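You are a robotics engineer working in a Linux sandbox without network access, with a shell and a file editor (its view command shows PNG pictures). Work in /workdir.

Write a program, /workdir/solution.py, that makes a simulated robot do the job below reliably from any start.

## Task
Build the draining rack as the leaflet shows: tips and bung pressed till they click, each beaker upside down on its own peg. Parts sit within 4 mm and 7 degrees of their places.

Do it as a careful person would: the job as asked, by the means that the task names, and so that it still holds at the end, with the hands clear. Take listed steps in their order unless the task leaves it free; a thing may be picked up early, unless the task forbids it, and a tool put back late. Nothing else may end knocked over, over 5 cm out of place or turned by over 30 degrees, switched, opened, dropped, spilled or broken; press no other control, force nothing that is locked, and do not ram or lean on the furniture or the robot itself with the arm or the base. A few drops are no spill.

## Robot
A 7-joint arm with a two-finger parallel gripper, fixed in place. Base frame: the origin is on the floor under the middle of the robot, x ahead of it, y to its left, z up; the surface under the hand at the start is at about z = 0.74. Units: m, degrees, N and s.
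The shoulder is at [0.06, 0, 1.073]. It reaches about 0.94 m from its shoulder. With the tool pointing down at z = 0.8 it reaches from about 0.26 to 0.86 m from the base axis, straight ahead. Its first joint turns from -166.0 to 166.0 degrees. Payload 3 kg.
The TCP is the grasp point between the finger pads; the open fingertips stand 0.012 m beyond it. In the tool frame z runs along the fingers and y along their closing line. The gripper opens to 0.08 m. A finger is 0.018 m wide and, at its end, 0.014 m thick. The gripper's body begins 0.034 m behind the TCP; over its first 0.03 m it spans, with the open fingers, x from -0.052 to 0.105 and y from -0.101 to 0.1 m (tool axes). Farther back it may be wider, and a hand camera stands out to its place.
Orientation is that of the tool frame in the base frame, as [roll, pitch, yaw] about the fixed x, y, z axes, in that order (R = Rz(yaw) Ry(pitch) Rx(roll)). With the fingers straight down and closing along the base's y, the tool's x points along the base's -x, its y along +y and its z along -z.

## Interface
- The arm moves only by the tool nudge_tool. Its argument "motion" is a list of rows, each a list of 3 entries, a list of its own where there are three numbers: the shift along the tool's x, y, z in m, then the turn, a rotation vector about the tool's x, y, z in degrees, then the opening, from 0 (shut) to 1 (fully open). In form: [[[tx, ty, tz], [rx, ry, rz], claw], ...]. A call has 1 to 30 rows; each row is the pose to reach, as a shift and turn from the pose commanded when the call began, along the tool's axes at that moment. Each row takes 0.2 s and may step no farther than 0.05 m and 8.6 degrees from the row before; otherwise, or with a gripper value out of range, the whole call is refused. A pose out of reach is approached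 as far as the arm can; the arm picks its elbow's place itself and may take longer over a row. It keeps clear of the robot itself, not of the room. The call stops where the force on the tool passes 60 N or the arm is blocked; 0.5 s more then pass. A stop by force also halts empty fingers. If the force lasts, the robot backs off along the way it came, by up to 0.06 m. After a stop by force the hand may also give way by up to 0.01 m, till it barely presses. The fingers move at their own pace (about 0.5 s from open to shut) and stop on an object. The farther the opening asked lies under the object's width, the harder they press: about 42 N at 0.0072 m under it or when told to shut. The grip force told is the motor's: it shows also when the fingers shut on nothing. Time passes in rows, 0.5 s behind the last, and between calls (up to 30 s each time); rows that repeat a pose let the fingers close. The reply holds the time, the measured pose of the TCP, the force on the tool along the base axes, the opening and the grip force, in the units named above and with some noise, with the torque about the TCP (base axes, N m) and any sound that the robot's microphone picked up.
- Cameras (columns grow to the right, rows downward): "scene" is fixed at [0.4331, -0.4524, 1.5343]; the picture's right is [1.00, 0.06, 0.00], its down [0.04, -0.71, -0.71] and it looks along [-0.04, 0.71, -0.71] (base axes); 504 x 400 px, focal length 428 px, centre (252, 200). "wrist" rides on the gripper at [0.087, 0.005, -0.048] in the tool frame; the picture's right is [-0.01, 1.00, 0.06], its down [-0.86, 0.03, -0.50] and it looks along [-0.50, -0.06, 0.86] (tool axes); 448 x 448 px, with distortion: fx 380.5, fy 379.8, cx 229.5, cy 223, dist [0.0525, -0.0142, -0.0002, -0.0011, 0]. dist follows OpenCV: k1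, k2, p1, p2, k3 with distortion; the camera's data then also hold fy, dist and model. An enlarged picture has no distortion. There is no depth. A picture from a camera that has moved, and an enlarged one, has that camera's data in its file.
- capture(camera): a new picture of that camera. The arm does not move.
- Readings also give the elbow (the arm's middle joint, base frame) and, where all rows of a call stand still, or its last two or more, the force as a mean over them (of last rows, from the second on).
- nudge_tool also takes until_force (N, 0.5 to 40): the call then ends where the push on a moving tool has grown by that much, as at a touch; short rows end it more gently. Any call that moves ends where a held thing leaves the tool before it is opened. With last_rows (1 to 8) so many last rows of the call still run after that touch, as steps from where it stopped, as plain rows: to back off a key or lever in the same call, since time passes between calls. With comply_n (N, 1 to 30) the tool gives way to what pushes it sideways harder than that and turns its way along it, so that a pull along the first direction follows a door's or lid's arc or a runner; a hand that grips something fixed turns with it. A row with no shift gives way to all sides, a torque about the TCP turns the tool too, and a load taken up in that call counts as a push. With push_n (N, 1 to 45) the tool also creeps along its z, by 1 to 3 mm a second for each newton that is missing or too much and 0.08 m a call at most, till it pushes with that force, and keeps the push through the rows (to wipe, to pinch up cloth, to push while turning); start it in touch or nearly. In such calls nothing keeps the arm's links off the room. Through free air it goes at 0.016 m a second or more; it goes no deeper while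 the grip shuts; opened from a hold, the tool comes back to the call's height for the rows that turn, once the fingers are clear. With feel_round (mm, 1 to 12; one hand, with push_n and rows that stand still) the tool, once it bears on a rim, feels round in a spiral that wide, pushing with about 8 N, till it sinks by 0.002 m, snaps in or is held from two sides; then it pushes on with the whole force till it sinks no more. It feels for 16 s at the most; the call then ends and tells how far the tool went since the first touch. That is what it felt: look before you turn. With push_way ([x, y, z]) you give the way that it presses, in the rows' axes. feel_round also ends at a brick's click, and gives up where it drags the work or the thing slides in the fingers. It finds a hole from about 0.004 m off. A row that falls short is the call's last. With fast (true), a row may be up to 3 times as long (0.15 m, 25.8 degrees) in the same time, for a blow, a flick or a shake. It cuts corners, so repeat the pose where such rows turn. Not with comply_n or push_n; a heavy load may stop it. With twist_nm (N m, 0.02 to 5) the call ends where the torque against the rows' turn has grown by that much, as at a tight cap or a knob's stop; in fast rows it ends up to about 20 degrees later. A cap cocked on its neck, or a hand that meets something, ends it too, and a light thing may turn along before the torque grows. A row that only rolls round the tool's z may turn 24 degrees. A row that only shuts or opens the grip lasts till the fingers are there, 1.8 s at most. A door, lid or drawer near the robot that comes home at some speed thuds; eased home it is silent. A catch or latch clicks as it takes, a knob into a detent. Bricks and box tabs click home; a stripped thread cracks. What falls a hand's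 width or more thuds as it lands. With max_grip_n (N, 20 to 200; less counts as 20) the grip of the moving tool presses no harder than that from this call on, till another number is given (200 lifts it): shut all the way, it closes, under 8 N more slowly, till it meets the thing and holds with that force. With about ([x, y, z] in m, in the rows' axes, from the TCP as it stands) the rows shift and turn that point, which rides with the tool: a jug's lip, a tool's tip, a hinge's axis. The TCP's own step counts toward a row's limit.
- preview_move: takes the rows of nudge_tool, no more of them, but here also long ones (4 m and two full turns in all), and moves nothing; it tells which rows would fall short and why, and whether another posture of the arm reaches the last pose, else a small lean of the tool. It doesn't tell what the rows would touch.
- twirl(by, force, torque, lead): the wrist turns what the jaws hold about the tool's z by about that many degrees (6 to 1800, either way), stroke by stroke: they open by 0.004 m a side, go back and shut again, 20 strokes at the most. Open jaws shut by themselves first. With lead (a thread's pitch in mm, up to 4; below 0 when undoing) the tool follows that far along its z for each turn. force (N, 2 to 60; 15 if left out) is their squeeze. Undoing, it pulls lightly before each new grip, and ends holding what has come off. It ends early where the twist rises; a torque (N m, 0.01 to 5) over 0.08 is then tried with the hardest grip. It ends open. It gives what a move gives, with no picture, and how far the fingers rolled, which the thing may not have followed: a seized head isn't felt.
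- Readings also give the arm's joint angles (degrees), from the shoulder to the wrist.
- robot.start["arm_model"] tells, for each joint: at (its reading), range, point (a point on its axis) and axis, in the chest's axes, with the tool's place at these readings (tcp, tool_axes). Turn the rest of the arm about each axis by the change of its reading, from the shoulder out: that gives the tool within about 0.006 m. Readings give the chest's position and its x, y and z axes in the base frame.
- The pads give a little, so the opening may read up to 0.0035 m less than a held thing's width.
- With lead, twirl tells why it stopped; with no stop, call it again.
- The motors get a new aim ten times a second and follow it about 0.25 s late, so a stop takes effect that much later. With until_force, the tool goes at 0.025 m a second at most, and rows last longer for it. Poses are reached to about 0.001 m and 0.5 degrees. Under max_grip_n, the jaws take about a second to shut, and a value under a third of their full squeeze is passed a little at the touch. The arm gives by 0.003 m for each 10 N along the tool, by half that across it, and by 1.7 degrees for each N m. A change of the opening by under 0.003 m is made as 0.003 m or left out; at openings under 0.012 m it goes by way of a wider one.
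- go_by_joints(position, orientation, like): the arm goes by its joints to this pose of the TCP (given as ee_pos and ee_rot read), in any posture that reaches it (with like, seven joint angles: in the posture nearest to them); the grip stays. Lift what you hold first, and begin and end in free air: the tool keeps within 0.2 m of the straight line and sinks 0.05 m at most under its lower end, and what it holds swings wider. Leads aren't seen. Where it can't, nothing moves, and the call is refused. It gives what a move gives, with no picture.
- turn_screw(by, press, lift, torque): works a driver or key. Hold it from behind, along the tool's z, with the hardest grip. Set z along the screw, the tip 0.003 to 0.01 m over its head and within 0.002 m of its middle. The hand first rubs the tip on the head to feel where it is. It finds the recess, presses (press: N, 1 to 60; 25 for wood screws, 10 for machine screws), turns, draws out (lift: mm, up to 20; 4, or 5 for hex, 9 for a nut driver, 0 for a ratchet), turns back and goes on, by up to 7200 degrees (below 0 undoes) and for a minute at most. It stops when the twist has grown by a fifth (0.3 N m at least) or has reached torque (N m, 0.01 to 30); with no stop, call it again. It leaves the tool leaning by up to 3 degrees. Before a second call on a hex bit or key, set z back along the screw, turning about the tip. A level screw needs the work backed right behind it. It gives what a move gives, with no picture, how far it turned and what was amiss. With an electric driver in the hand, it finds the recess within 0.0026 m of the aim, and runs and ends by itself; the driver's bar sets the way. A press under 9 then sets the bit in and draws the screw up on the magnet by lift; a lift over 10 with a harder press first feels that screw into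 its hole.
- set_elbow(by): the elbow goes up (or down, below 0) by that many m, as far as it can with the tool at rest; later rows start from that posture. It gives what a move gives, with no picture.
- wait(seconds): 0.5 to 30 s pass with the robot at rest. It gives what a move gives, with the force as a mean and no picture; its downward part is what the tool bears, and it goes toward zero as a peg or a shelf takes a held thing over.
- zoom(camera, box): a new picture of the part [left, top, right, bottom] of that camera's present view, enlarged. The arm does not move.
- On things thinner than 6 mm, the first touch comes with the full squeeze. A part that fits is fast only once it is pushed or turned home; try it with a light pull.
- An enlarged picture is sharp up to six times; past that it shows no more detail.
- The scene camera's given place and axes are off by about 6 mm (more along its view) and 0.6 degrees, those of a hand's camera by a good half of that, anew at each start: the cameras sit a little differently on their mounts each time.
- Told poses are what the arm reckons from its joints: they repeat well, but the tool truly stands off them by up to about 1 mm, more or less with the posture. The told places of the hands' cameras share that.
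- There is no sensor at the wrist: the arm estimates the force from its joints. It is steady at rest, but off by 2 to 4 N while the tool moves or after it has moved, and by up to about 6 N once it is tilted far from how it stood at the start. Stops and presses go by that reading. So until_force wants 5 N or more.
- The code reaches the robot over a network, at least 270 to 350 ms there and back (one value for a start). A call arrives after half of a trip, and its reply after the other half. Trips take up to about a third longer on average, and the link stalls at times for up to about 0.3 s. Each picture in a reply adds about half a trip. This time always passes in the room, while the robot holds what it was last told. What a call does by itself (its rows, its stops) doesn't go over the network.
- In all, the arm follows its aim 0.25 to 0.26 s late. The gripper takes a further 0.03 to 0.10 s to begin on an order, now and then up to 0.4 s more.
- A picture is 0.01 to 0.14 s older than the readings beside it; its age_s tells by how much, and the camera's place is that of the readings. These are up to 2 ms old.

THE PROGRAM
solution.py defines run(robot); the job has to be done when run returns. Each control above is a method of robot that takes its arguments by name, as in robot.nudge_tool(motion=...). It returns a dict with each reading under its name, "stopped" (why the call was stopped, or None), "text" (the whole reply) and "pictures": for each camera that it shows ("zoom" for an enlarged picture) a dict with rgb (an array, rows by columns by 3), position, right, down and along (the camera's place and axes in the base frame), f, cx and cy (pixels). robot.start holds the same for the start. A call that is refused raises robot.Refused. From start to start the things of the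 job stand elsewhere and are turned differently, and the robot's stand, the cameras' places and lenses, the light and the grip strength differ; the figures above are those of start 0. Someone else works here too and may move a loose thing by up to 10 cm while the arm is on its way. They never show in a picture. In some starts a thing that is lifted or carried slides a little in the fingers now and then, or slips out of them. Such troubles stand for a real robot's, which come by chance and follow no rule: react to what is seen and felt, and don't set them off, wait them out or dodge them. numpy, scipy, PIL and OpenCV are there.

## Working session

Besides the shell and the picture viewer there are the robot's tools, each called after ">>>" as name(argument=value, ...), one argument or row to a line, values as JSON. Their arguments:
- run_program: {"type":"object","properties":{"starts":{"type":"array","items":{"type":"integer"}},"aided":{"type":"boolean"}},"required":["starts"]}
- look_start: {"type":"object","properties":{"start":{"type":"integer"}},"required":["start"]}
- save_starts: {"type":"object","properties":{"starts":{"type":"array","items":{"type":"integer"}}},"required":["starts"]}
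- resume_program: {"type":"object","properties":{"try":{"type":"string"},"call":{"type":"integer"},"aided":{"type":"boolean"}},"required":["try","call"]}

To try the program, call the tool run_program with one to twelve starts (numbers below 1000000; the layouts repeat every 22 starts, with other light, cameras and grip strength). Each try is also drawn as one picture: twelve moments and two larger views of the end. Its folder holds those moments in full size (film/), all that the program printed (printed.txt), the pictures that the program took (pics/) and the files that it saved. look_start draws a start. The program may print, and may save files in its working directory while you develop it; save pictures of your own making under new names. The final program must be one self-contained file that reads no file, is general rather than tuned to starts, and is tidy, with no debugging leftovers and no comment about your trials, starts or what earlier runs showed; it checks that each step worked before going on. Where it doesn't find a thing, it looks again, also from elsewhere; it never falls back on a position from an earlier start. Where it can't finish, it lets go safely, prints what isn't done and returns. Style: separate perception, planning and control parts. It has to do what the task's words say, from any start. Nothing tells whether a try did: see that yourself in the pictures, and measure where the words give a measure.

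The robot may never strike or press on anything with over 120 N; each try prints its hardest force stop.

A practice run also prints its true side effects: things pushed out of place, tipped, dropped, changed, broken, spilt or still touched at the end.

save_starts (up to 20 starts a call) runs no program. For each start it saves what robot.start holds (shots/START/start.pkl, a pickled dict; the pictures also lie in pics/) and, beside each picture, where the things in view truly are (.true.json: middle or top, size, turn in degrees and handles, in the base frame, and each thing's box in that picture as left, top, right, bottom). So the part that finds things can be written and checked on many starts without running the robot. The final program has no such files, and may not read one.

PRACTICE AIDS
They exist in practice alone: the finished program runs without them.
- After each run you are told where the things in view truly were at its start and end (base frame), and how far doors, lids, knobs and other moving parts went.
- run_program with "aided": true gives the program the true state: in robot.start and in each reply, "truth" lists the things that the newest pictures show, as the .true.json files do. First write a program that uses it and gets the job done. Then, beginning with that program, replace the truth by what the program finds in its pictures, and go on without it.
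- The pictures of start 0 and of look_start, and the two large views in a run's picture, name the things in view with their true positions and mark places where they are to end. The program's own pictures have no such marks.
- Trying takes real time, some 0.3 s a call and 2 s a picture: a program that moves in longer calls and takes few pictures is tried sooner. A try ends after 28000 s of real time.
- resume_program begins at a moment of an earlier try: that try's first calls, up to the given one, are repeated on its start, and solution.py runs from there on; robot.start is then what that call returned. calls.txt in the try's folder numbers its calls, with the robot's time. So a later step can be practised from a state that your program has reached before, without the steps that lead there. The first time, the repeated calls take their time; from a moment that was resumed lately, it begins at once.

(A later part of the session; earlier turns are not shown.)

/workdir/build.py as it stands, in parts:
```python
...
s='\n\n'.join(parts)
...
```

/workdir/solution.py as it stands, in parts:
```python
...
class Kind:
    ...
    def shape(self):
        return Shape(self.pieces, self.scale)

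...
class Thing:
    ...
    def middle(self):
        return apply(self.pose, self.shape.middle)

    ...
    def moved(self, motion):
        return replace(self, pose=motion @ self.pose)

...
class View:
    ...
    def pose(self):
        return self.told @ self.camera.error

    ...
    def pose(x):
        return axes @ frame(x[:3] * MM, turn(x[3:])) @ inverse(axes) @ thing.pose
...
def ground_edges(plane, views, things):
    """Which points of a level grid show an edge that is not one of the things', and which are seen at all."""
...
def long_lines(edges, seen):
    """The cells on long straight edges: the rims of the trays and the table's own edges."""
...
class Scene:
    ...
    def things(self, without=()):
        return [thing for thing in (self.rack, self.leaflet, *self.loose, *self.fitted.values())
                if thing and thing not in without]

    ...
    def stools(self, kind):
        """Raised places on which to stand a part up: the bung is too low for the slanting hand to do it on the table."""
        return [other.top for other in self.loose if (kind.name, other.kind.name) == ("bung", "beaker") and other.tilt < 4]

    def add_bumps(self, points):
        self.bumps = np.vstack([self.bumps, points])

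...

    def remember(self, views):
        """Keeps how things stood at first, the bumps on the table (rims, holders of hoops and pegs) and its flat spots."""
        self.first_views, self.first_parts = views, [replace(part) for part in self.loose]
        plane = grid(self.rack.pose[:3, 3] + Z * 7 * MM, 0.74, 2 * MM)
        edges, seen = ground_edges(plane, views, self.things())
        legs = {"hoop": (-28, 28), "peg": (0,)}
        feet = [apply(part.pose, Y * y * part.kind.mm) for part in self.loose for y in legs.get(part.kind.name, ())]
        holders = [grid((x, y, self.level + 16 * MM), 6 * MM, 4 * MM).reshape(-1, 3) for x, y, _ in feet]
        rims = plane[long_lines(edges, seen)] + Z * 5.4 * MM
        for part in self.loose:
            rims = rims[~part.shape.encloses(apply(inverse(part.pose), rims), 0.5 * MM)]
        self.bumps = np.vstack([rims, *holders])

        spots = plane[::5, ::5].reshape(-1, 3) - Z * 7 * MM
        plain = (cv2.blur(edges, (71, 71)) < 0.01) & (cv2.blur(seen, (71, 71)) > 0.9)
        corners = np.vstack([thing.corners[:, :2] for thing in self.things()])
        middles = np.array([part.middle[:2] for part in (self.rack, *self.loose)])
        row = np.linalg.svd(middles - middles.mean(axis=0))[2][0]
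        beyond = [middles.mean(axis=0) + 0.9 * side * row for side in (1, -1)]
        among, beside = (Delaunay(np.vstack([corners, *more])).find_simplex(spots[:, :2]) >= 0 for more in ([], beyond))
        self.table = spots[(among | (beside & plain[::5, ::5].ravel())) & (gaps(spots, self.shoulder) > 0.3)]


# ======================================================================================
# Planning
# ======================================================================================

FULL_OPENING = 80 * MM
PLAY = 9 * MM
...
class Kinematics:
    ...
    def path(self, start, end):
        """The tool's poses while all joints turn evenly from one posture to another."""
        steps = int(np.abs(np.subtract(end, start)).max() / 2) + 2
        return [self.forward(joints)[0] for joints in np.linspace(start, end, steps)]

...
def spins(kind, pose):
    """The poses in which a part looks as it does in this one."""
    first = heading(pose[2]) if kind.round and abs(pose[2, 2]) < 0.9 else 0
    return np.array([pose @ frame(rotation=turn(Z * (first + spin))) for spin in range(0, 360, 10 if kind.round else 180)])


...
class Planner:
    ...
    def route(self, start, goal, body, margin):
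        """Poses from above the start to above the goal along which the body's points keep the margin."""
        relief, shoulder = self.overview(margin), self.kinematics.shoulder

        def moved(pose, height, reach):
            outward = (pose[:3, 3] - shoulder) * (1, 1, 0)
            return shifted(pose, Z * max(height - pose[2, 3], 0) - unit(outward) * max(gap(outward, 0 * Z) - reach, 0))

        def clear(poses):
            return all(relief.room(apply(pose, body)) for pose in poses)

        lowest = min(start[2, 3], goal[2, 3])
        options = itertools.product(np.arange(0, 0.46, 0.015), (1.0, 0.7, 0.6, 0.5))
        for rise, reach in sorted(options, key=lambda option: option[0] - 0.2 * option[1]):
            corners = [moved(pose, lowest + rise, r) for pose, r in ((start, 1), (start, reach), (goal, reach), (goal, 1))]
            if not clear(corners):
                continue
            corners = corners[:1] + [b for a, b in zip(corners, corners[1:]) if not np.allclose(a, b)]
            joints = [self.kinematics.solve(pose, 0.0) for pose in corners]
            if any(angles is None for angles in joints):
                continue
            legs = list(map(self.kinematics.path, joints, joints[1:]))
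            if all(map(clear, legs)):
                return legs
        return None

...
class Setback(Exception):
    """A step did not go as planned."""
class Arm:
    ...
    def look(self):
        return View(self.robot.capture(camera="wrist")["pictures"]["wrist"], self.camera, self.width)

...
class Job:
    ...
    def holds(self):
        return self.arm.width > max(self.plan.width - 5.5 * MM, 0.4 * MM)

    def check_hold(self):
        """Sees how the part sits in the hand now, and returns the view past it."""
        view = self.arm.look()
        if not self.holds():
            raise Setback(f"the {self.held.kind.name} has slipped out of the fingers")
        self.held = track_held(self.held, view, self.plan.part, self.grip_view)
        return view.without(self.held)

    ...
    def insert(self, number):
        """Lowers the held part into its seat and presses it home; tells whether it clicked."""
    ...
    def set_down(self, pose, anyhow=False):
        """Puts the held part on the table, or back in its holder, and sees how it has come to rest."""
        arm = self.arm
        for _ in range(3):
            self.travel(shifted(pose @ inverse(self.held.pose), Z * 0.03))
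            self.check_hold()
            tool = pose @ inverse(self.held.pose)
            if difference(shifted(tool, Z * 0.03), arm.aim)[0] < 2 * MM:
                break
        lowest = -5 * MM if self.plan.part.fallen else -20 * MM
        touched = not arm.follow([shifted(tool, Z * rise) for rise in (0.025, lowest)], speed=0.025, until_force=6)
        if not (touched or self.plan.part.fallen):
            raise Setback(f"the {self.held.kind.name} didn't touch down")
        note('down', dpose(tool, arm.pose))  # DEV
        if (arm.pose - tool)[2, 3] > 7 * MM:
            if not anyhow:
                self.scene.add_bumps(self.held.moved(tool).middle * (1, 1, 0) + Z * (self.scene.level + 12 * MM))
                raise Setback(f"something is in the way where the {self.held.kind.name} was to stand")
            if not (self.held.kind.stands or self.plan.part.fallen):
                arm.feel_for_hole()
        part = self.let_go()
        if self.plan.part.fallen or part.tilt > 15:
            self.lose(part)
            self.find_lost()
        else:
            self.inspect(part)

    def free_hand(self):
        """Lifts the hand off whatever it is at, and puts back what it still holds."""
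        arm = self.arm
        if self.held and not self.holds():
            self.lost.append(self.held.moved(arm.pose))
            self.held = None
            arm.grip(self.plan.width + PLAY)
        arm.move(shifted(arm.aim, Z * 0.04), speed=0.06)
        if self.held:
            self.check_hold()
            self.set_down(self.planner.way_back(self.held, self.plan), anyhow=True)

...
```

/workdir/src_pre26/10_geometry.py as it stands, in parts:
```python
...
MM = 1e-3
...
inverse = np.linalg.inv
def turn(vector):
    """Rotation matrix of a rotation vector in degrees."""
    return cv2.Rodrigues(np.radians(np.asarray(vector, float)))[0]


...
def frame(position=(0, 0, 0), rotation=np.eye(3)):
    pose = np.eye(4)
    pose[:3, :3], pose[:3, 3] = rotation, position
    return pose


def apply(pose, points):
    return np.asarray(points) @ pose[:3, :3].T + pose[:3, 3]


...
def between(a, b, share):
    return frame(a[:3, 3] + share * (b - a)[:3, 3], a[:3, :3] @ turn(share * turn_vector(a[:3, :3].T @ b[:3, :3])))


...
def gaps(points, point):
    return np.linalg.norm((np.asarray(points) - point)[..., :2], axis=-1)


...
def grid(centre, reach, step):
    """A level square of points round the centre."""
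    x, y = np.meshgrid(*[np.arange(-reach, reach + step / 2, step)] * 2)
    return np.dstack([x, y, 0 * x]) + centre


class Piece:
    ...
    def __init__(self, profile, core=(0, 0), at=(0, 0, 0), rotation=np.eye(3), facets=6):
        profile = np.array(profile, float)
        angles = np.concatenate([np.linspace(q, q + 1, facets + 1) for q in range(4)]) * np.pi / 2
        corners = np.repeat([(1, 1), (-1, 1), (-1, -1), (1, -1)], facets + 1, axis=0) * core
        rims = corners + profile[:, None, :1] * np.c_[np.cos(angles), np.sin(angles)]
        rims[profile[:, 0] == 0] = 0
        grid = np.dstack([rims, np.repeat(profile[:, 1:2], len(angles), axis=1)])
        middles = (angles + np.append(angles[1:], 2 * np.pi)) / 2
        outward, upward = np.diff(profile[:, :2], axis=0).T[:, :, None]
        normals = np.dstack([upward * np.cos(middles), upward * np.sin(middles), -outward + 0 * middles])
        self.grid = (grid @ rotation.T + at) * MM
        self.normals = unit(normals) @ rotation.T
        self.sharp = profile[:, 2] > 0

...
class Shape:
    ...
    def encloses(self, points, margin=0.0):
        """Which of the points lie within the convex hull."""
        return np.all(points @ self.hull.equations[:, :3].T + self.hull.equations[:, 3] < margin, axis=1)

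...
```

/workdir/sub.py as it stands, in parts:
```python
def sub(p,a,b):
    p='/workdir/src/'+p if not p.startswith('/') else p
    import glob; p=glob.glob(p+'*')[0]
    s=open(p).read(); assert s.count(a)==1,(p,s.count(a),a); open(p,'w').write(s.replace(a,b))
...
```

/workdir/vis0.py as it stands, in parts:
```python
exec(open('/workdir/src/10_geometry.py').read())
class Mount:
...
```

```bash
cd /workdir && cat > /tmp/e1.py <<'E'
import sys; sys.path.insert(0,'/workdir')
from sub import *
sub('10','''        grid = np.dstack([rims, np.repeat''','''        mesh = np.dstack([rims, np.repeat''')
sub('10','''        self.grid = (grid @ rotation.T + at) * MM''','''        self.mesh = (mesh @ rotation.T + at) * MM''')
p='/workdir/src/10_geometry.py'; s=open(p).read(); open(p,'w').write(s.replace('self.grid','self.mesh'))
between('40','''        """Raised places on which''','''    def add_bumps''','''        """Raised places on which to stand a part up; the bung is too low for a slanting hand near the table."""
        beakers = [other for other in self.loose if other.kind.name == "beaker" and other.tilt < 4]
        return [beaker.top for beaker in beakers] if kind.name == "bung" else []

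''')
between('40','''    def remember(self, views):''',None,'''    def remember(self, views):
        """Keeps how things stood at first, and maps the table between them."""
        self.first_views, self.first_parts = views, [replace(part) for part in self.loose]
        plane = grid(self.rack.pose[:3, 3] + Z * 7 * MM, 0.74, 2 * MM)
        edges, seen = ground_edges(plane, views, self.things())
        self.bumps, self.table = self.find_bumps(plane, edges, seen), self.find_flat_spots(plane, edges, seen)

    def find_bumps(self, plane, edges, seen):
        """Points on the rims of the trays and on the holders of the hoops and pegs."""
        legs = {"hoop": (-28, 28), "peg": (0,)}
        feet = [apply(part.pose, Y * y * part.kind.mm) for part in self.loose for y in legs.get(part.kind.name, ())]
        holders = [grid((x, y, self.level + 16 * MM), 6 * MM, 4 * MM).reshape(-1, 3) for x, y, _ in feet]
        rims = plane[long_lines(edges, seen)] + Z * 5.4 * MM
        for part in self.loose:
            rims = rims[~part.shape.encloses(apply(inverse(part.pose), rims), 0.5 * MM)]
        return np.vstack([rims, *holders])

    def find_flat_spots(self, plane, edges, seen):
        """Spots that are surely on the table: among the things, or in line with them where it looks plain."""
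        spots = plane[::5, ::5].reshape(-1, 3) - Z * 7 * MM
        plain = (cv2.blur(edges, (71, 71)) < 0.01) & (cv2.blur(seen, (71, 71)) > 0.9)
        corners = np.vstack([thing.corners[:, :2] for thing in self.things()])
        middles = np.array([part.middle[:2] for part in (self.rack, *self.loose)])
        row = np.linalg.svd(middles - middles.mean(axis=0))[2][0]
        beyond = [middles.mean(axis=0) + 0.9 * side * row for side in (1, -1)]
        among, beside = (Delaunay(np.vstack([corners, *more])).find_simplex(spots[:, :2]) >= 0 for more in ([], beyond))
        return spots[(among | (beside & plain[::5, ::5].ravel())) & (gaps(spots, self.shoulder) > 0.3)]
''')
sub('50','''    return np.array([pose @ frame(rotation=turn(Z * (first + spin))) for spin in range(0, 360, 10 if kind.round else 180)])''',
'''    step = 10 if kind.round else 180
    return np.array([pose @ frame(rotation=turn(Z * (first + spin))) for spin in range(0, 360, step)])''')
sub('50','''            corners = [moved(pose, lowest + rise, r) for pose, r in ((start, 1), (start, reach), (goal, reach), (goal, 1))]''',
'''            stations = (start, 1), (start, reach), (goal, reach), (goal, 1)
            corners = [moved(pose, lowest + rise, farthest) for pose, farthest in stations]''')
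sub('70','''    def check_hold(self):
        """Sees how the part sits in the hand now, and returns the view past it."""
        view = self.arm.look()
        if not self.holds():
            raise Setback(f"the {self.held.kind.name} has slipped out of the fingers")
''','''    def require_hold(self):
        if not self.holds():
            raise Setback(f"the {self.held.kind.name} has slipped out of the fingers")

    def check_hold(self):
        """Sees how the part sits in the hand now, and returns the view past it."""
        view = self.arm.look()
        self.require_hold()
''')
sub('70','''until_force=6)
        if not (touched or''','''until_force=6)
        self.require_hold()
        if not (touched or''')
sub('70','''            if self.held:
                self.arm.follow''','''            if self.held and self.holds():
                self.arm.follow''')
E
python3 /tmp/e1.py && grep -n "\.grid" src/*.py *.py | grep -v "^solution" | head; python3 build.py final && awk 'length>120{print FNR": "length}' solution.py; grep -n "note(\|DEV\|open(\|pickle\|traceback\|truth" solution.py; cp solution.py final_026.py; grep -n "#" solution.py
```

```text
meas_base.py:34:            c=p.grid.mean((0,1))
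meas_base.py:37:            p.grid=apply(f(y),p.grid)
meas_base.py:38:            if it==2: print(k,'c',p.grid.mean((0,1))[:2]*1000,'top %.2f'%(p.grid[...,2].max()*1000),'half',np.ptp(p.grid,axis=(0,1))[:2]*500,'q %.2f'%q)
2213 lines
17:# ======================================================================================
18:# Geometry
19:# ======================================================================================
220:# ======================================================================================
221:# The parts, in mm at nominal size, with z up from each part's foot
222:# ======================================================================================
389:# ======================================================================================
390:# Perception: pictures and model fitting
391:# ======================================================================================
834:# ======================================================================================
835:# Perception: what is where
836:# ======================================================================================
1201:# ======================================================================================
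1202:# Planning
1203:# ======================================================================================
1208:PAD_PLACES = [(0, 0, 0), (0, 6, 0.5), (4, 7, 1.5), (-4, 7, 1.5), (6.3, 9.3, 4), (-6.3, 9.3, 4)]  # tool x, z and cost
1643:# ======================================================================================
1644:# Control
1645:# ======================================================================================
1752:# ======================================================================================
1753:# The job
1754:# ======================================================================================
1768:    # Moving
1787:    # Looking
1927:    # Handling
2108:    # The steps
```

>>> run_program(
  starts=[20,21,42,43,22,54,57,58,59,60,61,62],
)

```text
start 20: the program ran to its end; ended at 1087 s after 546 calls; force stops 0; side effects: none; picture: runs/026_start20/film.png
truly, at the start (base frame, m): rack base middle [0.319, 0.452, 0.759], turned -22.0 degrees; plate hoop middle [0.528, 0.307, 0.793], turned -40.0 degrees; plate hoop middle [0.566, 0.276, 0.793], turned -40.0 degrees; plate hoop middle [0.603, 0.244, 0.793], turned -40.0 degrees; cup peg middle [0.589, 0.364, 0.797], turned -40.0 degrees; red beaker middle [0.066, 0.619, 0.781], turned -165.0 degrees; cup peg middle [0.61, 0.334, 0.796], turned 38.0 degrees; blue beaker middle [0.197, 0.689, 0.781], turned -50.0 degrees; cup peg middle [0.692, 0.267, 0.796], turned -38.0 degrees; yellow beaker middle [-0.02, 0.663, 0.781], turned 48.0 degrees; cup peg middle [0.726, 0.251, 0.797], turned -40.0 degrees; green beaker middle [0.12, 0.8, 0.777], turned 118.0 degrees; chopstick pot middle [0.041, 0.76, 0.787], turned 167.0 degrees; pot insert middle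 [0.636, 0.173, 0.798], turned 115.0 degrees; sponge dish middle [0.473, 0.198, 0.759], turned -35.0 degrees; dish grate middle [0.556, 0.15, 0.765], turned -134.0 degrees
truly, at the end (base frame, m): rack base middle [0.32, 0.451, 0.759], turned -22.0 degrees; plate hoop middle [0.175, 0.464, 0.804], turned -23.0 degrees; plate hoop middle [0.208, 0.45, 0.804], turned -23.0 degrees; plate hoop middle [0.242, 0.436, 0.804], turned -23.0 degrees; red beaker middle [0.231, 0.536, 0.833], turned 161.0 degrees; blue beaker middle [0.301, 0.506, 0.833], turned 157.0 degrees; yellow beaker middle [0.373, 0.478, 0.833], turned 1.0 degrees; green beaker middle [0.443, 0.448, 0.833], turned 99.0 degrees; chopstick pot middle [0.293, 0.416, 0.798], turned 171.0 degrees; pot insert middle [0.293, 0.416, 0.814], turned 159.0 degrees; sponge dish middle [0.375, 0.382, 0.771], turned -22.0 degrees; dish grate middle [0.375, 0.382, 0.781], turned -22.0 degrees; drain bung middle [0.433, 0.357, 0.772], turned 44.0 degrees; leaflet middle [0.508, 0.632, 0.876], turned -35.0 degrees; parts tray middle [0.591, 0.228, 0.753], turned -39.0 degrees
Setback at the tip: the fingers didn't get hold of the tip
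Setback at the beaker: the beaker is no longer where it was
The rack is built.

start 21: the program ran to its end; ended at 997 s after 515 calls; force stops 0; side effects: none; picture: runs/026_start21/film.png
truly, at the start (base frame, m): rack base middle [0.425, 0.37, 0.754], turned -58.0 degrees; plate hoop middle [0.558, 0.211, 0.786], turned -47.0 degrees; plate hoop middle [0.59, 0.176, 0.786], turned -47.0 degrees; plate hoop middle [0.623, 0.141, 0.786], turned -47.0 degrees; cup peg middle [0.625, 0.257, 0.791], turned -47.0 degrees; blue beaker middle [0.304, 0.671, 0.775], turned 148.0 degrees; cup peg middle [0.677, 0.195, 0.79], turned -90.0 degrees; yellow beaker middle [0.246, 0.616, 0.775], turned 49.0 degrees; cup peg middle [0.7, 0.154, 0.79], turned -39.0 degrees; green beaker middle [0.21, 0.698, 0.775], turned 83.0 degrees; cup peg middle [0.74, 0.132, 0.791], turned -47.0 degrees; red beaker middle [0.352, 0.623, 0.775], turned -43.0 degrees; chopstick pot middle [0.278, 0.733, 0.781], turned -122.0 degrees; pot insert middle [0.676, 0.083, 0.791], turned -47.0 degrees; sponge dish middle [0.5, 0.118, 0.754], turned 120.0 degrees; dish grate middle [0.621, 0.038, 0.76], turned 47.0 degrees
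truly, at the end (base frame, m): rack base middle [0.425, 0.37, 0.754], turned -58.0 degrees; plate hoop middle [0.318, 0.461, 0.798], turned -57.0 degrees; plate hoop middle [0.337, 0.431, 0.798], turned -58.0 degrees; plate hoop middle [0.355, 0.402, 0.798], turned -57.0 degrees; blue beaker middle [0.402, 0.485, 0.825], turned 154.0 degrees; cup peg middle [0.442, 0.424, 0.802], turned -68.0 degrees; yellow beaker middle [0.442, 0.426, 0.825], turned 19.0 degrees; green beaker middle [0.482, 0.361, 0.825], turned 43.0 degrees; red beaker middle [0.521, 0.299, 0.825], turned -42.0 degrees; chopstick pot middle [0.384, 0.357, 0.792], turned -156.0 degrees; pot insert middle [0.384, 0.357, 0.807], turned -8.0 degrees; sponge dish middle [0.43, 0.286, 0.765], turned 122.0 degrees; dish grate middle [0.43, 0.285, 0.775], turned 123.0 degrees; drain bung middle [0.462, 0.233, 0.766], turned -112.0 degrees; parts tray middle [0.609, 0.127, 0.748], turned -47.0 degrees; leaflet middle [0.644, 0.6, 0.872], turned -56.0 degrees
The rack is built.

start 42: the program ran to its end; ended at 1183 s after 602 calls; force stops 0; side effects: none; picture: runs/026_start42/film.png
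truly, at the start (base frame, m): rack base middle [0.319, 0.452, 0.759], turned -22.0 degrees; plate hoop middle [0.528, 0.307, 0.793], turned -40.0 degrees; plate hoop middle [0.566, 0.276, 0.793], turned -40.0 degrees; plate hoop middle [0.603, 0.244, 0.793], turned -40.0 degrees; cup peg middle [0.589, 0.364, 0.797], turned -40.0 degrees; red beaker middle [0.066, 0.619, 0.781], turned -165.0 degrees; cup peg middle [0.61, 0.334, 0.796], turned 38.0 degrees; blue beaker middle [0.197, 0.689, 0.781], turned -50.0 degrees; cup peg middle [0.692, 0.267, 0.796], turned -38.0 degrees; yellow beaker middle [-0.02, 0.663, 0.781], turned 48.0 degrees; cup peg middle [0.726, 0.251, 0.797], turned -40.0 degrees; green beaker middle [0.12, 0.8, 0.777], turned 118.0 degrees; chopstick pot middle [0.041, 0.76, 0.787], turned 167.0 degrees; pot insert middle [0.636, 0.173, 0.798], turned 115.0 degrees; sponge dish middle [0.473, 0.198, 0.759], turned -35.0 degrees; dish grate middle [0.556, 0.15, 0.765], turned 46.0 degrees
truly, at the end (base frame, m): rack base middle [0.319, 0.451, 0.759], turned -22.0 degrees; plate hoop middle [0.174, 0.463, 0.804], turned -22.0 degrees; plate hoop middle [0.208, 0.45, 0.804], turned -22.0 degrees; plate hoop middle [0.241, 0.436, 0.805], turned -22.0 degrees; cup peg middle [0.365, 0.459, 0.769], turned 103.0 degrees; red beaker middle [0.066, 0.623, 0.781], turned -164.0 degrees; cup peg middle [0.301, 0.507, 0.809], turned 91.0 degrees; blue beaker middle [0.195, 0.697, 0.781], turned -48.0 degrees; cup peg middle [0.372, 0.479, 0.809], turned 48.0 degrees; yellow beaker middle [-0.021, 0.665, 0.781], turned 50.0 degrees; cup peg middle [0.443, 0.45, 0.809], turned -5.0 degrees; green beaker middle [0.12, 0.8, 0.777], turned 118.0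 degrees; chopstick pot middle [0.293, 0.415, 0.798], turned 167.0 degrees; pot insert middle [0.293, 0.416, 0.814], turned 163.0 degrees; sponge dish middle [0.375, 0.383, 0.771], turned -22.0 degrees; dish grate middle [0.376, 0.382, 0.781], turned 158.0 degrees
Setback at the tip: the tip is no longer where it was
Setback at the tip: the tip is no longer where it was
Setback at the tip: the tip is no longer where it was
Setback at the tip: the fingers didn't get hold of the tip
Setback at the tip: a tip is nowhere to be seen
Setback at the tip: a tip is nowhere to be seen
Setback at the tip: a tip is nowhere to be seen
Stopping: the tip can't be fitted
Not done: tip 1 of 4, tip 2 of 4, tip 3 of 4, tip 4 of 4, beaker 1 of 4, beaker 2 of 4, beaker 3 of 4, beaker 4 of 4

start 43: the program ran to its end; ended at 1006 s after 522 calls; force stops 1, the hardest at 130 N; side effects: none; picture: runs/026_start43/film.png
truly, at the start (base frame, m): rack base middle [0.425, 0.37, 0.754], turned -58.0 degrees; plate hoop middle [0.558, 0.211, 0.786], turned -47.0 degrees; plate hoop middle [0.59, 0.176, 0.786], turned -47.0 degrees; plate hoop middle [0.623, 0.141, 0.786], turned -47.0 degrees; cup peg middle [0.625, 0.257, 0.791], turned -47.0 degrees; blue beaker middle [0.304, 0.671, 0.775], turned 148.0 degrees; cup peg middle [0.677, 0.195, 0.79], turned -90.0 degrees; yellow beaker middle [0.246, 0.616, 0.775], turned 49.0 degrees; cup peg middle [0.7, 0.154, 0.79], turned -39.0 degrees; green beaker middle [0.21, 0.698, 0.775], turned 83.0 degrees; cup peg middle [0.74, 0.132, 0.791], turned -47.0 degrees; red beaker middle [0.352, 0.623, 0.775], turned -43.0 degrees; chopstick pot middle [0.278, 0.733, 0.781], turned -122.0 degrees; pot insert middle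 [0.676, 0.083, 0.791], turned -47.0 degrees; sponge dish middle [0.5, 0.118, 0.754], turned 120.0 degrees; dish grate middle [0.621, 0.038, 0.76], turned 47.0 degrees
truly, at the end (base frame, m): rack base middle [0.425, 0.37, 0.754], turned -58.0 degrees; plate hoop middle [0.317, 0.461, 0.798], turned -57.0 degrees; plate hoop middle [0.336, 0.431, 0.798], turned -58.0 degrees; plate hoop middle [0.355, 0.402, 0.798], turned -58.0 degrees; blue beaker middle [0.402, 0.487, 0.825], turned 150.0 degrees; yellow beaker middle [0.444, 0.424, 0.825], turned 24.0 degrees; green beaker middle [0.482, 0.362, 0.825], turned 43.0 degrees; red beaker middle [0.521, 0.299, 0.825], turned -41.0 degrees; chopstick pot middle [0.384, 0.357, 0.792], turned -159.0 degrees; pot insert middle [0.383, 0.357, 0.807], turned -5.0 degrees; sponge dish middle [0.429, 0.285, 0.765], turned 123.0 degrees; dish grate middle [0.43, 0.285, 0.775], turned 123.0 degrees; drain bung middle [0.462, 0.233, 0.766], turned -110.0 degrees; parts tray middle [0.61, 0.126, 0.748], turned -48.0 degrees; leaflet middle [0.644, 0.6, 0.872], turned -56.0 degrees
The rack is built.

start 22: the program ran to its end; ended at 1048 s after 543 calls; force stops 0; side effects: none; picture: runs/026_start22/film.png
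truly, at the start (base frame, m): rack base middle [0.451, 0.34, 0.756], turned -46.0 degrees; plate hoop middle [0.579, 0.137, 0.789], turned -70.0 degrees; plate hoop middle [0.596, 0.09, 0.789], turned -70.0 degrees; plate hoop middle [0.612, 0.044, 0.789], turned -70.0 degrees; cup peg middle [0.679, 0.146, 0.793], turned -126.0 degrees; blue beaker middle [0.376, 0.806, 0.774], turned -2.0 degrees; cup peg middle [0.665, 0.085, 0.793], turned -163.0 degrees; yellow beaker middle [0.231, 0.596, 0.778], turned -15.0 degrees; cup peg middle [0.685, 0.055, 0.793], turned -160.0 degrees; red beaker middle [0.36, 0.656, 0.778], turned -171.0 degrees; cup peg middle [0.709, -0.033, 0.793], turned 72.0 degrees; green beaker middle [0.245, 0.68, 0.778], turned 10.0 degrees; chopstick pot middle [0.319, 0.591, 0.783], turned 91.0 degrees; pot insert middle [0.636, -0.053, 0.795], turned -141.0 degrees; sponge dish middle [0.506, 0.022, 0.756], turned -89.0 degrees; dish grate middle [0.541, -0.069, 0.762], turned -16.0 degrees
truly, at the end (base frame, m): rack base middle [0.451, 0.34, 0.756], turned -46.0 degrees; plate hoop middle [0.322, 0.411, 0.801], turned -46.0 degrees; plate hoop middle [0.347, 0.385, 0.801], turned -46.0 degrees; plate hoop middle [0.373, 0.358, 0.801], turned 135.0 degrees; cup peg middle [0.403, 0.455, 0.806], turned -60.0 degrees; blue beaker middle [0.404, 0.457, 0.83], turned -148.0 degrees; yellow beaker middle [0.458, 0.4, 0.83], turned -45.0 degrees; red beaker middle [0.511, 0.345, 0.83], turned 156.0 degrees; green beaker middle [0.565, 0.288, 0.83], turned -18.0 degrees; chopstick pot middle [0.412, 0.318, 0.795], turned 92.0 degrees; pot insert middle [0.412, 0.318, 0.811], turned -101.0 degrees; sponge dish middle [0.475, 0.253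, 0.768], turned 134.0 degrees; dish grate middle [0.474, 0.254, 0.778], turned 134.0 degrees; drain bung middle [0.519, 0.207, 0.769], turned -140.0 degrees; leaflet middle [0.64, 0.518, 0.872], turned -57.0 degrees; parts tray middle [0.594, 0.035, 0.75], turned -70.0 degrees
Setback at the peg: the peg has slipped out of the fingers
The rack is built.

start 54: the program ran to its end; ended at 1128 s after 571 calls; force stops 1, the hardest at 60 N; side effects: none; picture: runs/026_start54/film.png
truly, at the start (base frame, m): rack base middle [0.369, 0.474, 0.765], turned -44.0 degrees; plate hoop middle [0.552, 0.323, 0.8], turned -54.0 degrees; plate hoop middle [0.583, 0.281, 0.8], turned -54.0 degrees; plate hoop middle [0.613, 0.24, 0.8], turned -54.0 degrees; cup peg middle [0.605, 0.368, 0.803], turned 43.0 degrees; red beaker middle [0.172, 0.73, 0.787], turned 113.0 degrees; cup peg middle [0.666, 0.316, 0.804], turned -54.0 degrees; blue beaker middle [0.139, 0.8, 0.787], turned 89.0 degrees; cup peg middle [0.703, 0.266, 0.804], turned -54.0 degrees; yellow beaker middle [0.232, 0.66, 0.787], turned 54.0 degrees; cup peg middle [0.748, 0.194, 0.803], turned 125.0 degrees; green beaker middle [0.081, 0.752, 0.787], turned 75.0 degrees; chopstick pot middle [0.126, 0.654, 0.794], turned 2.0 degrees; pot insert middle [0.654, 0.194, 0.805], turned 58.0 degrees; sponge dish middle [0.484, 0.239, 0.765], turned 26.0 degrees; dish grate middle [0.559, 0.136, 0.771], turned 47.0 degrees
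truly, at the end (base frame, m): rack base middle [0.369, 0.474, 0.765], turned -44.0 degrees; plate hoop middle [0.231, 0.543, 0.812], turned -43.0 degrees; plate hoop middle [0.259, 0.516, 0.812], turned -44.0 degrees; plate hoop middle [0.287, 0.49, 0.812], turned -43.0 degrees; red beaker middle [0.315, 0.591, 0.842], turned 110.0 degrees; blue beaker middle [0.372, 0.536, 0.842], turned 14.0 degrees; yellow beaker middle [0.431, 0.48, 0.842], turned 60.0 degrees; green beaker middle [0.489, 0.425, 0.842], turned 22.0 degrees; chopstick pot middle [0.328, 0.449, 0.806], turned -10.0 degrees; pot insert middle [0.328, 0.449, 0.822], turned 99.0 degrees; sponge dish middle [0.396, 0.386, 0.777], turned 136.0 degrees; dish grate middle [0.396, 0.386, 0.787], turned 136.0 degrees; drain bung middle [0.444, 0.339, 0.778], turned 111.0 degrees; leaflet middle [0.612, 0.596, 0.881], turned -44.0 degrees; parts tray middle [0.597, 0.226, 0.759], turned -54.0 degrees
The rack is built.

start 57: the program ran to its end; ended at 1134 s after 564 calls; force stops 0; side effects: none; picture: runs/026_start57/film.png
truly, at the start (base frame, m): rack base middle [0.461, 0.398, 0.761], turned -135.0 degrees; plate hoop middle [0.648, 0.26, 0.796], turned -69.0 degrees; plate hoop middle [0.667, 0.212, 0.796], turned -69.0 degrees; plate hoop middle [0.686, 0.164, 0.796], turned -69.0 degrees; cup peg middle [0.732, 0.26, 0.8], turned -121.0 degrees; yellow beaker middle [0.437, 0.657, 0.784], turned 117.0 degrees; cup peg middle [0.756, 0.224, 0.801], turned -69.0 degrees; red beaker middle [0.231, 0.722, 0.784], turned 131.0 degrees; cup peg middle [0.779, 0.166, 0.801], turned -69.0 degrees; green beaker middle [0.388, 0.709, 0.784], turned 4.0 degrees; cup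 peg middle [0.802, 0.108, 0.801], turned -69.0 degrees; blue beaker middle [0.309, 0.788, 0.784], turned 157.0 degrees; chopstick pot middle [0.332, 0.627, 0.79], turned -10.0 degrees; pot insert middle [0.671, 0.048, 0.802], turned -102.0 degrees; sponge dish middle [0.573, 0.161, 0.761], turned -53.0 degrees; dish grate middle [0.593, 0.055, 0.767], turned -89.0 degrees
truly, at the end (base frame, m): rack base middle [0.461, 0.398, 0.761], turned -135.0 degrees; plate hoop middle [0.533, 0.534, 0.809], turned 44.0 degrees; plate hoop middle [0.506, 0.507, 0.809], turned 45.0 degrees; plate hoop middle [0.479, 0.481, 0.809], turned 45.0 degrees; cup peg middle [0.466, 0.336, 0.813], turned -106.0 degrees; yellow beaker middle [0.58, 0.451, 0.839], turned 112.0 degrees; cup peg middle [0.523, 0.393, 0.813], turned -53.0 degrees; red beaker middle [0.524, 0.394, 0.839], turned 85.0 degrees; cup peg middle [0.58, 0.45, 0.813], turned -37.0 degrees; green beaker middle [0.466, 0.337, 0.838], turned -27.0 degrees; blue beaker middle [0.41, 0.28, 0.838], turned 128.0 degrees; chopstick pot middle [0.438, 0.44, 0.802], turned -60.0 degrees; pot insert middle [0.438, 0.44, 0.818], turned -57.0 degrees; sponge dish middle [0.372, 0.375, 0.773], turned 45.0 degrees; dish grate middle [0.373, 0.376, 0.784], turned 45.0 degrees; drain bung middle [0.324, 0.327, 0.775], turned 65.0 degrees
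Setback at the beaker: the beaker doesn't sit right
The rack is built.

start 58: the program ran to its end; ended at 1037 s after 538 calls; force stops 2, the hardest at 74 N; side effects: none; picture: runs/026_start58/film.png
truly, at the start (base frame, m): rack base middle [0.483, 0.301, 0.747], turned -146.0 degrees; plate hoop middle [0.659, 0.18, 0.782], turned -55.0 degrees; plate hoop middle [0.688, 0.138, 0.782], turned -55.0 degrees; plate hoop middle [0.718, 0.095, 0.782], turned -55.0 degrees; cup peg middle [0.738, 0.22, 0.786], turned -55.0 degrees; green beaker middle [0.494, 0.575, 0.769], turned -137.0 degrees; cup peg middle [0.753, 0.156, 0.785], turned 131.0 degrees; red beaker middle [0.329, 0.674, 0.769], turned -111.0 degrees; cup peg middle [0.799, 0.145, 0.785], turned 13.0 degrees; blue beaker middle [0.505, 0.77, 0.765], turned 130.0 degrees; cup peg middle [0.843, 0.067, 0.786], turned -55.0 degrees; yellow beaker middle [0.385, 0.559, 0.769], turned 137.0 degrees; chopstick pot middle [0.414, 0.641, 0.776], turned -98.0 degrees; pot insert middle [0.781, 0.031, 0.787], turned 69.0 degrees; sponge dish middle [0.603, 0.089, 0.747], turned 27.0 degrees; dish grate middle [0.667, 0.001, 0.753], turned -42.0 degrees
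truly, at the end (base frame, m): rack base middle [0.483, 0.301, 0.747], turned -146.0 degrees; plate hoop middle [0.579, 0.421, 0.794], turned 35.0 degrees; plate hoop middle [0.548, 0.401, 0.794], turned 35.0 degrees; plate hoop middle [0.517, 0.379, 0.794], turned 35.0 degrees; green beaker middle [0.61, 0.33, 0.824], turned -158.0 degrees; red beaker middle [0.545, 0.284, 0.824], turned -152.0 degrees; blue beaker middle [0.478, 0.24, 0.824], turned 48.0 degrees; yellow beaker middle [0.411, 0.194, 0.824], turned 112.0 degrees; chopstick pot middle [0.468, 0.346, 0.788], turned -153.0 degrees; pot insert middle [0.468, 0.345, 0.804], turned 108.0 degrees; sponge dish middle [0.392, 0.294, 0.759], turned 34.0 degrees; dish grate middle [0.392, 0.293, 0.769], turned 34.0 degrees; drain bung middle [0.336, 0.255, 0.76], turned 165.0 degrees; parts tray middle [0.701, 0.082, 0.741], turned -55.0 degrees; leaflet middle [0.704, 0.568, 0.863], turned -57.0 degrees
The rack is built.

start 59: the program ran to its end; ended at 1005 s after 526 calls; force stops 0; side effects: none; picture: runs/026_start59/film.png
truly, at the start (base frame, m): rack base middle [0.486, 0.328, 0.766], turned -129.0 degrees; plate hoop middle [0.651, 0.186, 0.801], turned -52.0 degrees; plate hoop middle [0.683, 0.145, 0.801], turned -52.0 degrees; plate hoop middle [0.714, 0.105, 0.801], turned -52.0 degrees; cup peg middle [0.748, 0.21, 0.805], turned -145.0 degrees; red beaker middle [0.243, 0.574, 0.789], turned -165.0 degrees; cup peg middle [0.781, 0.17, 0.805], turned 81.0 degrees; yellow beaker middle [0.315, 0.727, 0.789], turned -113.0 degrees; cup peg middle [0.777, 0.137, 0.805], turned -166.0 degrees; blue beaker middle [0.334, 0.596, 0.789], turned -145.0 degrees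; cup peg middle [0.82, 0.081, 0.805], turned -148.0 degrees; green beaker middle [0.256, 0.674, 0.789], turned -24.0 degrees; chopstick pot middle [0.18, 0.649, 0.795], turned -9.0 degrees; pot insert middle [0.773, 0.021, 0.807], turned 123.0 degrees; sponge dish middle [0.588, 0.085, 0.766], turned -84.0 degrees; dish grate middle [0.686, -0.018, 0.772], turned 33.0 degrees
truly, at the end (base frame, m): rack base middle [0.486, 0.328, 0.766], turned -129.0 degrees; plate hoop middle [0.543, 0.471, 0.814], turned 51.0 degrees; plate hoop middle [0.519, 0.441, 0.814], turned 51.0 degrees; plate hoop middle [0.495, 0.411, 0.814], turned 51.0 degrees; red beaker middle [0.599, 0.393, 0.844], turned 153.0 degrees; yellow beaker middle [0.549, 0.33, 0.844], turned -125.0 degrees; blue beaker middle [0.5, 0.267, 0.844], turned -167.0 degrees; green beaker middle [0.447, 0.204, 0.843], turned -73.0 degrees; chopstick pot middle [0.458, 0.365, 0.807], turned -71.0 degrees; pot insert middle [0.458, 0.365, 0.823], turned 164.0 degrees; sponge dish middle [0.4, 0.294, 0.779], turned -129.0 degrees; dish grate middle [0.399, 0.296, 0.789], turned 51.0 degrees; drain bung middle [0.358, 0.242, 0.78], turned 109.0 degrees; parts tray middle [0.699, 0.091, 0.76], turned -52.0 degrees; leaflet middle [0.698, 0.56, 0.882], turned -51.0 degrees
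The rack is built.

start 60: the program ran to its end; ended at 1072 s after 550 calls; force stops 1, the hardest at 68 N; side effects: none; picture: runs/026_start60/film.png
truly, at the start (base frame, m): rack base middle [0.541, 0.149, 0.763], turned -92.0 degrees; plate hoop middle [0.551, -0.065, 0.798], turned -87.0 degrees; plate hoop middle [0.554, -0.116, 0.798], turned -87.0 degrees; plate hoop middle [0.557, -0.167, 0.798], turned -87.0 degrees; cup peg middle [0.638, -0.072, 0.802], turned -87.0 degrees; yellow beaker middle [0.373, 0.444, 0.785], turned 176.0 degrees; cup peg middle [0.641, -0.134, 0.802], turned -87.0 degrees; red beaker middle [0.335, 0.542, 0.785], turned -117.0 degrees; cup peg middle [0.644, -0.195, 0.802], turned -87.0 degrees; green beaker middle [0.65, 0.591, 0.782], turned 61.0 degrees; cup peg middle [0.648, -0.256, 0.802], turned -87.0 degrees; blue beaker middle [0.478, 0.616, 0.785], turned 167.0 degrees; chopstick pot middle [0.427, 0.486, 0.791], turned 21.0 degrees; pot insert middle [0.553, -0.233, 0.803], turned 99.0 degrees; sponge dish middle [0.451, -0.125, 0.763], turned 6.0 degrees; dish grate middle [0.469, -0.226, 0.769], turned 1.0 degrees
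truly, at the end (base frame, m): rack base middle [0.539, 0.148, 0.763], turned -92.0 degrees; plate hoop middle [0.501, 0.295, 0.81], turned -92.0 degrees; plate hoop middle [0.499, 0.257, 0.81], turned -92.0 degrees; plate hoop middle [0.498, 0.221, 0.81], turned -92.0 degrees; yellow beaker middle [0.591, 0.266, 0.84], turned 144.0 degrees; red beaker middle [0.588, 0.185, 0.84], turned -158.0 degrees; green beaker middle [0.585, 0.106, 0.84], turned 54.0 degrees; blue beaker middle [0.581, 0.028, 0.84], turned 128.0 degrees; chopstick pot middle [0.495, 0.162, 0.804], turned 1.0 degrees; pot insert middle [0.495, 0.162, 0.82], turned 147.0 degrees; sponge dish middle [0.492, 0.071, 0.775], turned -92.0 degrees; dish grate middle [0.492, 0.07, 0.786], turned -92.0 degrees; drain bung middle [0.489, 0.004, 0.776], turned 37.0 degrees; leaflet middle [0.807, 0.156, 0.88], turned -75.0 degrees; parts tray middle [0.536, -0.17, 0.757], turned -87.0 degrees
The rack is built.

start 61: the program ran to its end; ended at 1059 s after 549 calls; force stops 0; side effects: none; picture: runs/026_start61/film.png
truly, at the start (base frame, m): rack base middle [0.467, 0.316, 0.751], turned 124.0 degrees; plate hoop middle [0.669, 0.135, 0.786], turned -70.0 degrees; plate hoop middle [0.686, 0.088, 0.786], turned -70.0 degrees; plate hoop middle [0.704, 0.041, 0.786], turned -70.0 degrees; cup peg middle [0.729, 0.153, 0.789], turned -160.0 degrees; red beaker middle [0.433, 0.812, 0.77], turned -7.0 degrees; cup peg middle [0.774, 0.097, 0.79], turned -70.0 degrees; blue beaker middle [0.467, 0.602, 0.774], turned 17.0 degrees; cup peg middle [0.797, 0.069, 0.789], turned 100.0 degrees; yellow beaker middle [0.344, 0.719, 0.774], turned 149.0 degrees; cup peg middle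 [0.816, -0.016, 0.79], turned -70.0 degrees; green beaker middle [0.292, 0.673, 0.774], turned -169.0 degrees; chopstick pot middle [0.352, 0.594, 0.78], turned 91.0 degrees; pot insert middle [0.704, -0.032, 0.791], turned -134.0 degrees; sponge dish middle [0.596, 0.048, 0.751], turned -160.0 degrees; dish grate middle [0.624, -0.057, 0.757], turned -70.0 degrees
truly, at the end (base frame, m): rack base middle [0.468, 0.317, 0.751], turned 124.0 degrees; plate hoop middle [0.585, 0.223, 0.798], turned -56.0 degrees; plate hoop middle [0.565, 0.253, 0.798], turned -57.0 degrees; plate hoop middle [0.544, 0.285, 0.798], turned -56.0 degrees; red beaker middle [0.496, 0.193, 0.827], turned 91.0 degrees; blue beaker middle [0.452, 0.258, 0.827], turned 5.0 degrees; yellow beaker middle [0.409, 0.324, 0.827], turned 148.0 degrees; green beaker middle [0.365, 0.389, 0.827], turned 164.0 degrees; chopstick pot middle [0.513, 0.331, 0.792], turned -51.0 degrees; pot insert middle [0.512, 0.332, 0.807], turned -93.0 degrees; sponge dish middle [0.462, 0.407, 0.763], turned -56.0 degrees; dish grate middle [0.461, 0.407, 0.774], turned 124.0 degrees; drain bung middle [0.425, 0.461, 0.765], turned 99.0 degrees; parts tray middle [0.685, 0.032, 0.745], turned -70.0 degrees; leaflet middle [0.743, 0.504, 0.868], turned -55.0 degrees
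Setback at the grate: the grate is no longer where it was
The rack is built.

start 62: the program ran to its end; ended at 981 s after 526 calls; force stops 0; side effects: none; picture: runs/026_start62/film.png
truly, at the start (base frame, m): rack base middle [0.59, 0.215, 0.765], turned -68.0 degrees; plate hoop middle [0.648, -0.023, 0.798], turned -62.0 degrees; plate hoop middle [0.67, -0.066, 0.798], turned -62.0 degrees; plate hoop middle [0.692, -0.108, 0.798], turned -62.0 degrees; cup peg middle [0.725, 0.005, 0.802], turned -62.0 degrees; blue beaker middle [0.561, 0.632, 0.787], turned -156.0 degrees; cup peg middle [0.751, -0.046, 0.802], turned -62.0 degrees; yellow beaker middle [0.613, 0.475, 0.787], turned 134.0 degrees; cup peg middle [0.794, -0.073, 0.801], turned -42.0 degrees; green beaker middle [0.602, 0.569, 0.787], turned 107.0 degrees; cup peg middle [0.805, -0.148, 0.802], turned -62.0 degrees; red beaker middle [0.511, 0.494, 0.787], turned 115.0 degrees; chopstick pot middle [0.329, 0.593, 0.788], turned 127.0 degrees; pot insert middle [0.752, -0.124, 0.803], turned -129.0 degrees; sponge dish middle [0.58, -0.11, 0.765], turned -25.0 degrees; dish grate middle [0.616, -0.207, 0.771], turned -148.0 degrees
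truly, at the end (base frame, m): rack base middle [0.59, 0.215, 0.765], turned -68.0 degrees; plate hoop middle [0.5, 0.326, 0.81], turned -68.0 degrees; plate hoop middle [0.513, 0.293, 0.81], turned -68.0 degrees; plate hoop middle [0.526, 0.26, 0.81], turned -68.0 degrees; cup peg middle [0.589, 0.336, 0.814], turned -4.0 degrees; blue beaker middle [0.588, 0.336, 0.837], turned 128.0 degrees; yellow beaker middle [0.616, 0.266, 0.837], turned 84.0 degrees; green beaker middle [0.645, 0.198, 0.837], turned 77.0 degrees; cup peg middle [0.673, 0.128, 0.814], turned -43.0 degrees; red beaker middle [0.673, 0.128, 0.837], turned 84.0 degrees; chopstick pot middle [0.547, 0.211, 0.804], turned 105.0 degrees; pot insert middle [0.546, 0.211, 0.819], turned -96.0 degrees; sponge dish middle [0.579, 0.13, 0.777], turned 113.0 degrees; dish grate middle [0.58, 0.131, 0.786], turned -68.0 degrees; drain bung middle [0.603, 0.072, 0.778], turned -26.0 degrees; leaflet middle [0.871, 0.154, 0.883], turned -73.0 degrees
The rack is built.
```

```bash
cd /workdir && ls runs/026_start43 runs/026_start43/pics | head -30; head -20 runs/026_start43/calls.txt; grep -n -i "stop\|force" runs/026_start43/calls.txt | head; cat runs/026_start43/printed.txt; cat lg.sh show.py presses.py
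```

```text
runs/026_start43:
calls.txt
film
film.png
pics
printed.txt
solution.py

runs/026_start43/pics:
000_scene.json
000_scene.png
000_wrist.json
000_wrist.png
003_wrist.json
003_wrist.png
006_wrist.json
006_wrist.png
008_wrist.json
008_wrist.png
011_wrist.json
011_wrist.png
013_wrist.json
013_wrist.png
015_wrist.json
015_wrist.png
018_wrist.json
018_wrist.png
020_wrist.json
020_wrist.png
023_wrist.json
1 1.1 s nudge_tool
2 3.3 s go_by_joints
3 3.7 s capture
4 6.4 s go_by_joints
5 6.8 s capture
6 9.4 s go_by_joints
7 9.7 s capture
8 11.6 s go_by_joints
9 11.9 s capture
10 13.7 s go_by_joints
11 14.0 s capture
12 15.8 s go_by_joints
13 16.1 s capture
14 18.2 s go_by_joints
15 18.6 s capture
16 21.8 s go_by_joints
17 22.2 s capture
18 24.0 s go_by_joints
19 24.5 s capture
20 26.8 s go_by_joints
The rack is built.
#!/bin/bash
# lg.sh DIR FROM TO
awk -v a=$2 -v b=$3 '$1>=a && $1<=b' runs/$1/dev.txt | sed -E 's/joints allow a turn about the tool.s z of: \[[^]]*\]//; s/the force on the tool changed by as much as was asked; the commanded pose now lies on the row.s line, as far along as the tool got/TOUCH/; s/mean force:/mf/; s/the tool went since the first touch/went/; s/stops so far[^N]*N//; s/ +/ /g; s/\[ /[/g'
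from lib import *
r=Run(sys.argv[1]); ns=[int(a) for a in sys.argv[3:]]
ns=[min(r.shots,key=lambda m:abs(m-n)) for n in ns]
save('/tmp/s.png',[label(r.view(n).rgb,n) for n in ns],int(sys.argv[2]))
import sys,re,glob
kinds=sys.argv[1].split(',')
for d in sys.argv[2:]:
    kind=None; cur=None
    for l in open(d+'/dev.txt'):
        if ' TAKE ' in l: kind=l.split()[2]
        if ' touch ' in l and kind in kinds:
            t=[float(x) for x in re.findall(r'-?\d+\.\d*',l)[:3]]; cur=['%s %s %s touch %.1f/%.1f'%(d[-7:],l.split()[0],kind,(t[0]**2+t[1]**2)**.5,t[2])]; z0=z-t[2]; big=t[2]>2.5
        m=re.search(r'> nudge.*? t\d+ \[(.*?)\] F \[(.*?)\]',l)
        if m:
            z=float(m[1].split()[2]); f=float(m[2].split()[2])
            if cur is not None:
                if ' g0 ' in l or z-z0>25:
                    if big: print(*cur)
                    cur=None
                else: cur.append(('FEEL' if 'feel' in l else '')+'(%.1f %.0fN)'%(z-z0,f)+('snap' if 'snap' in l else ''))
```

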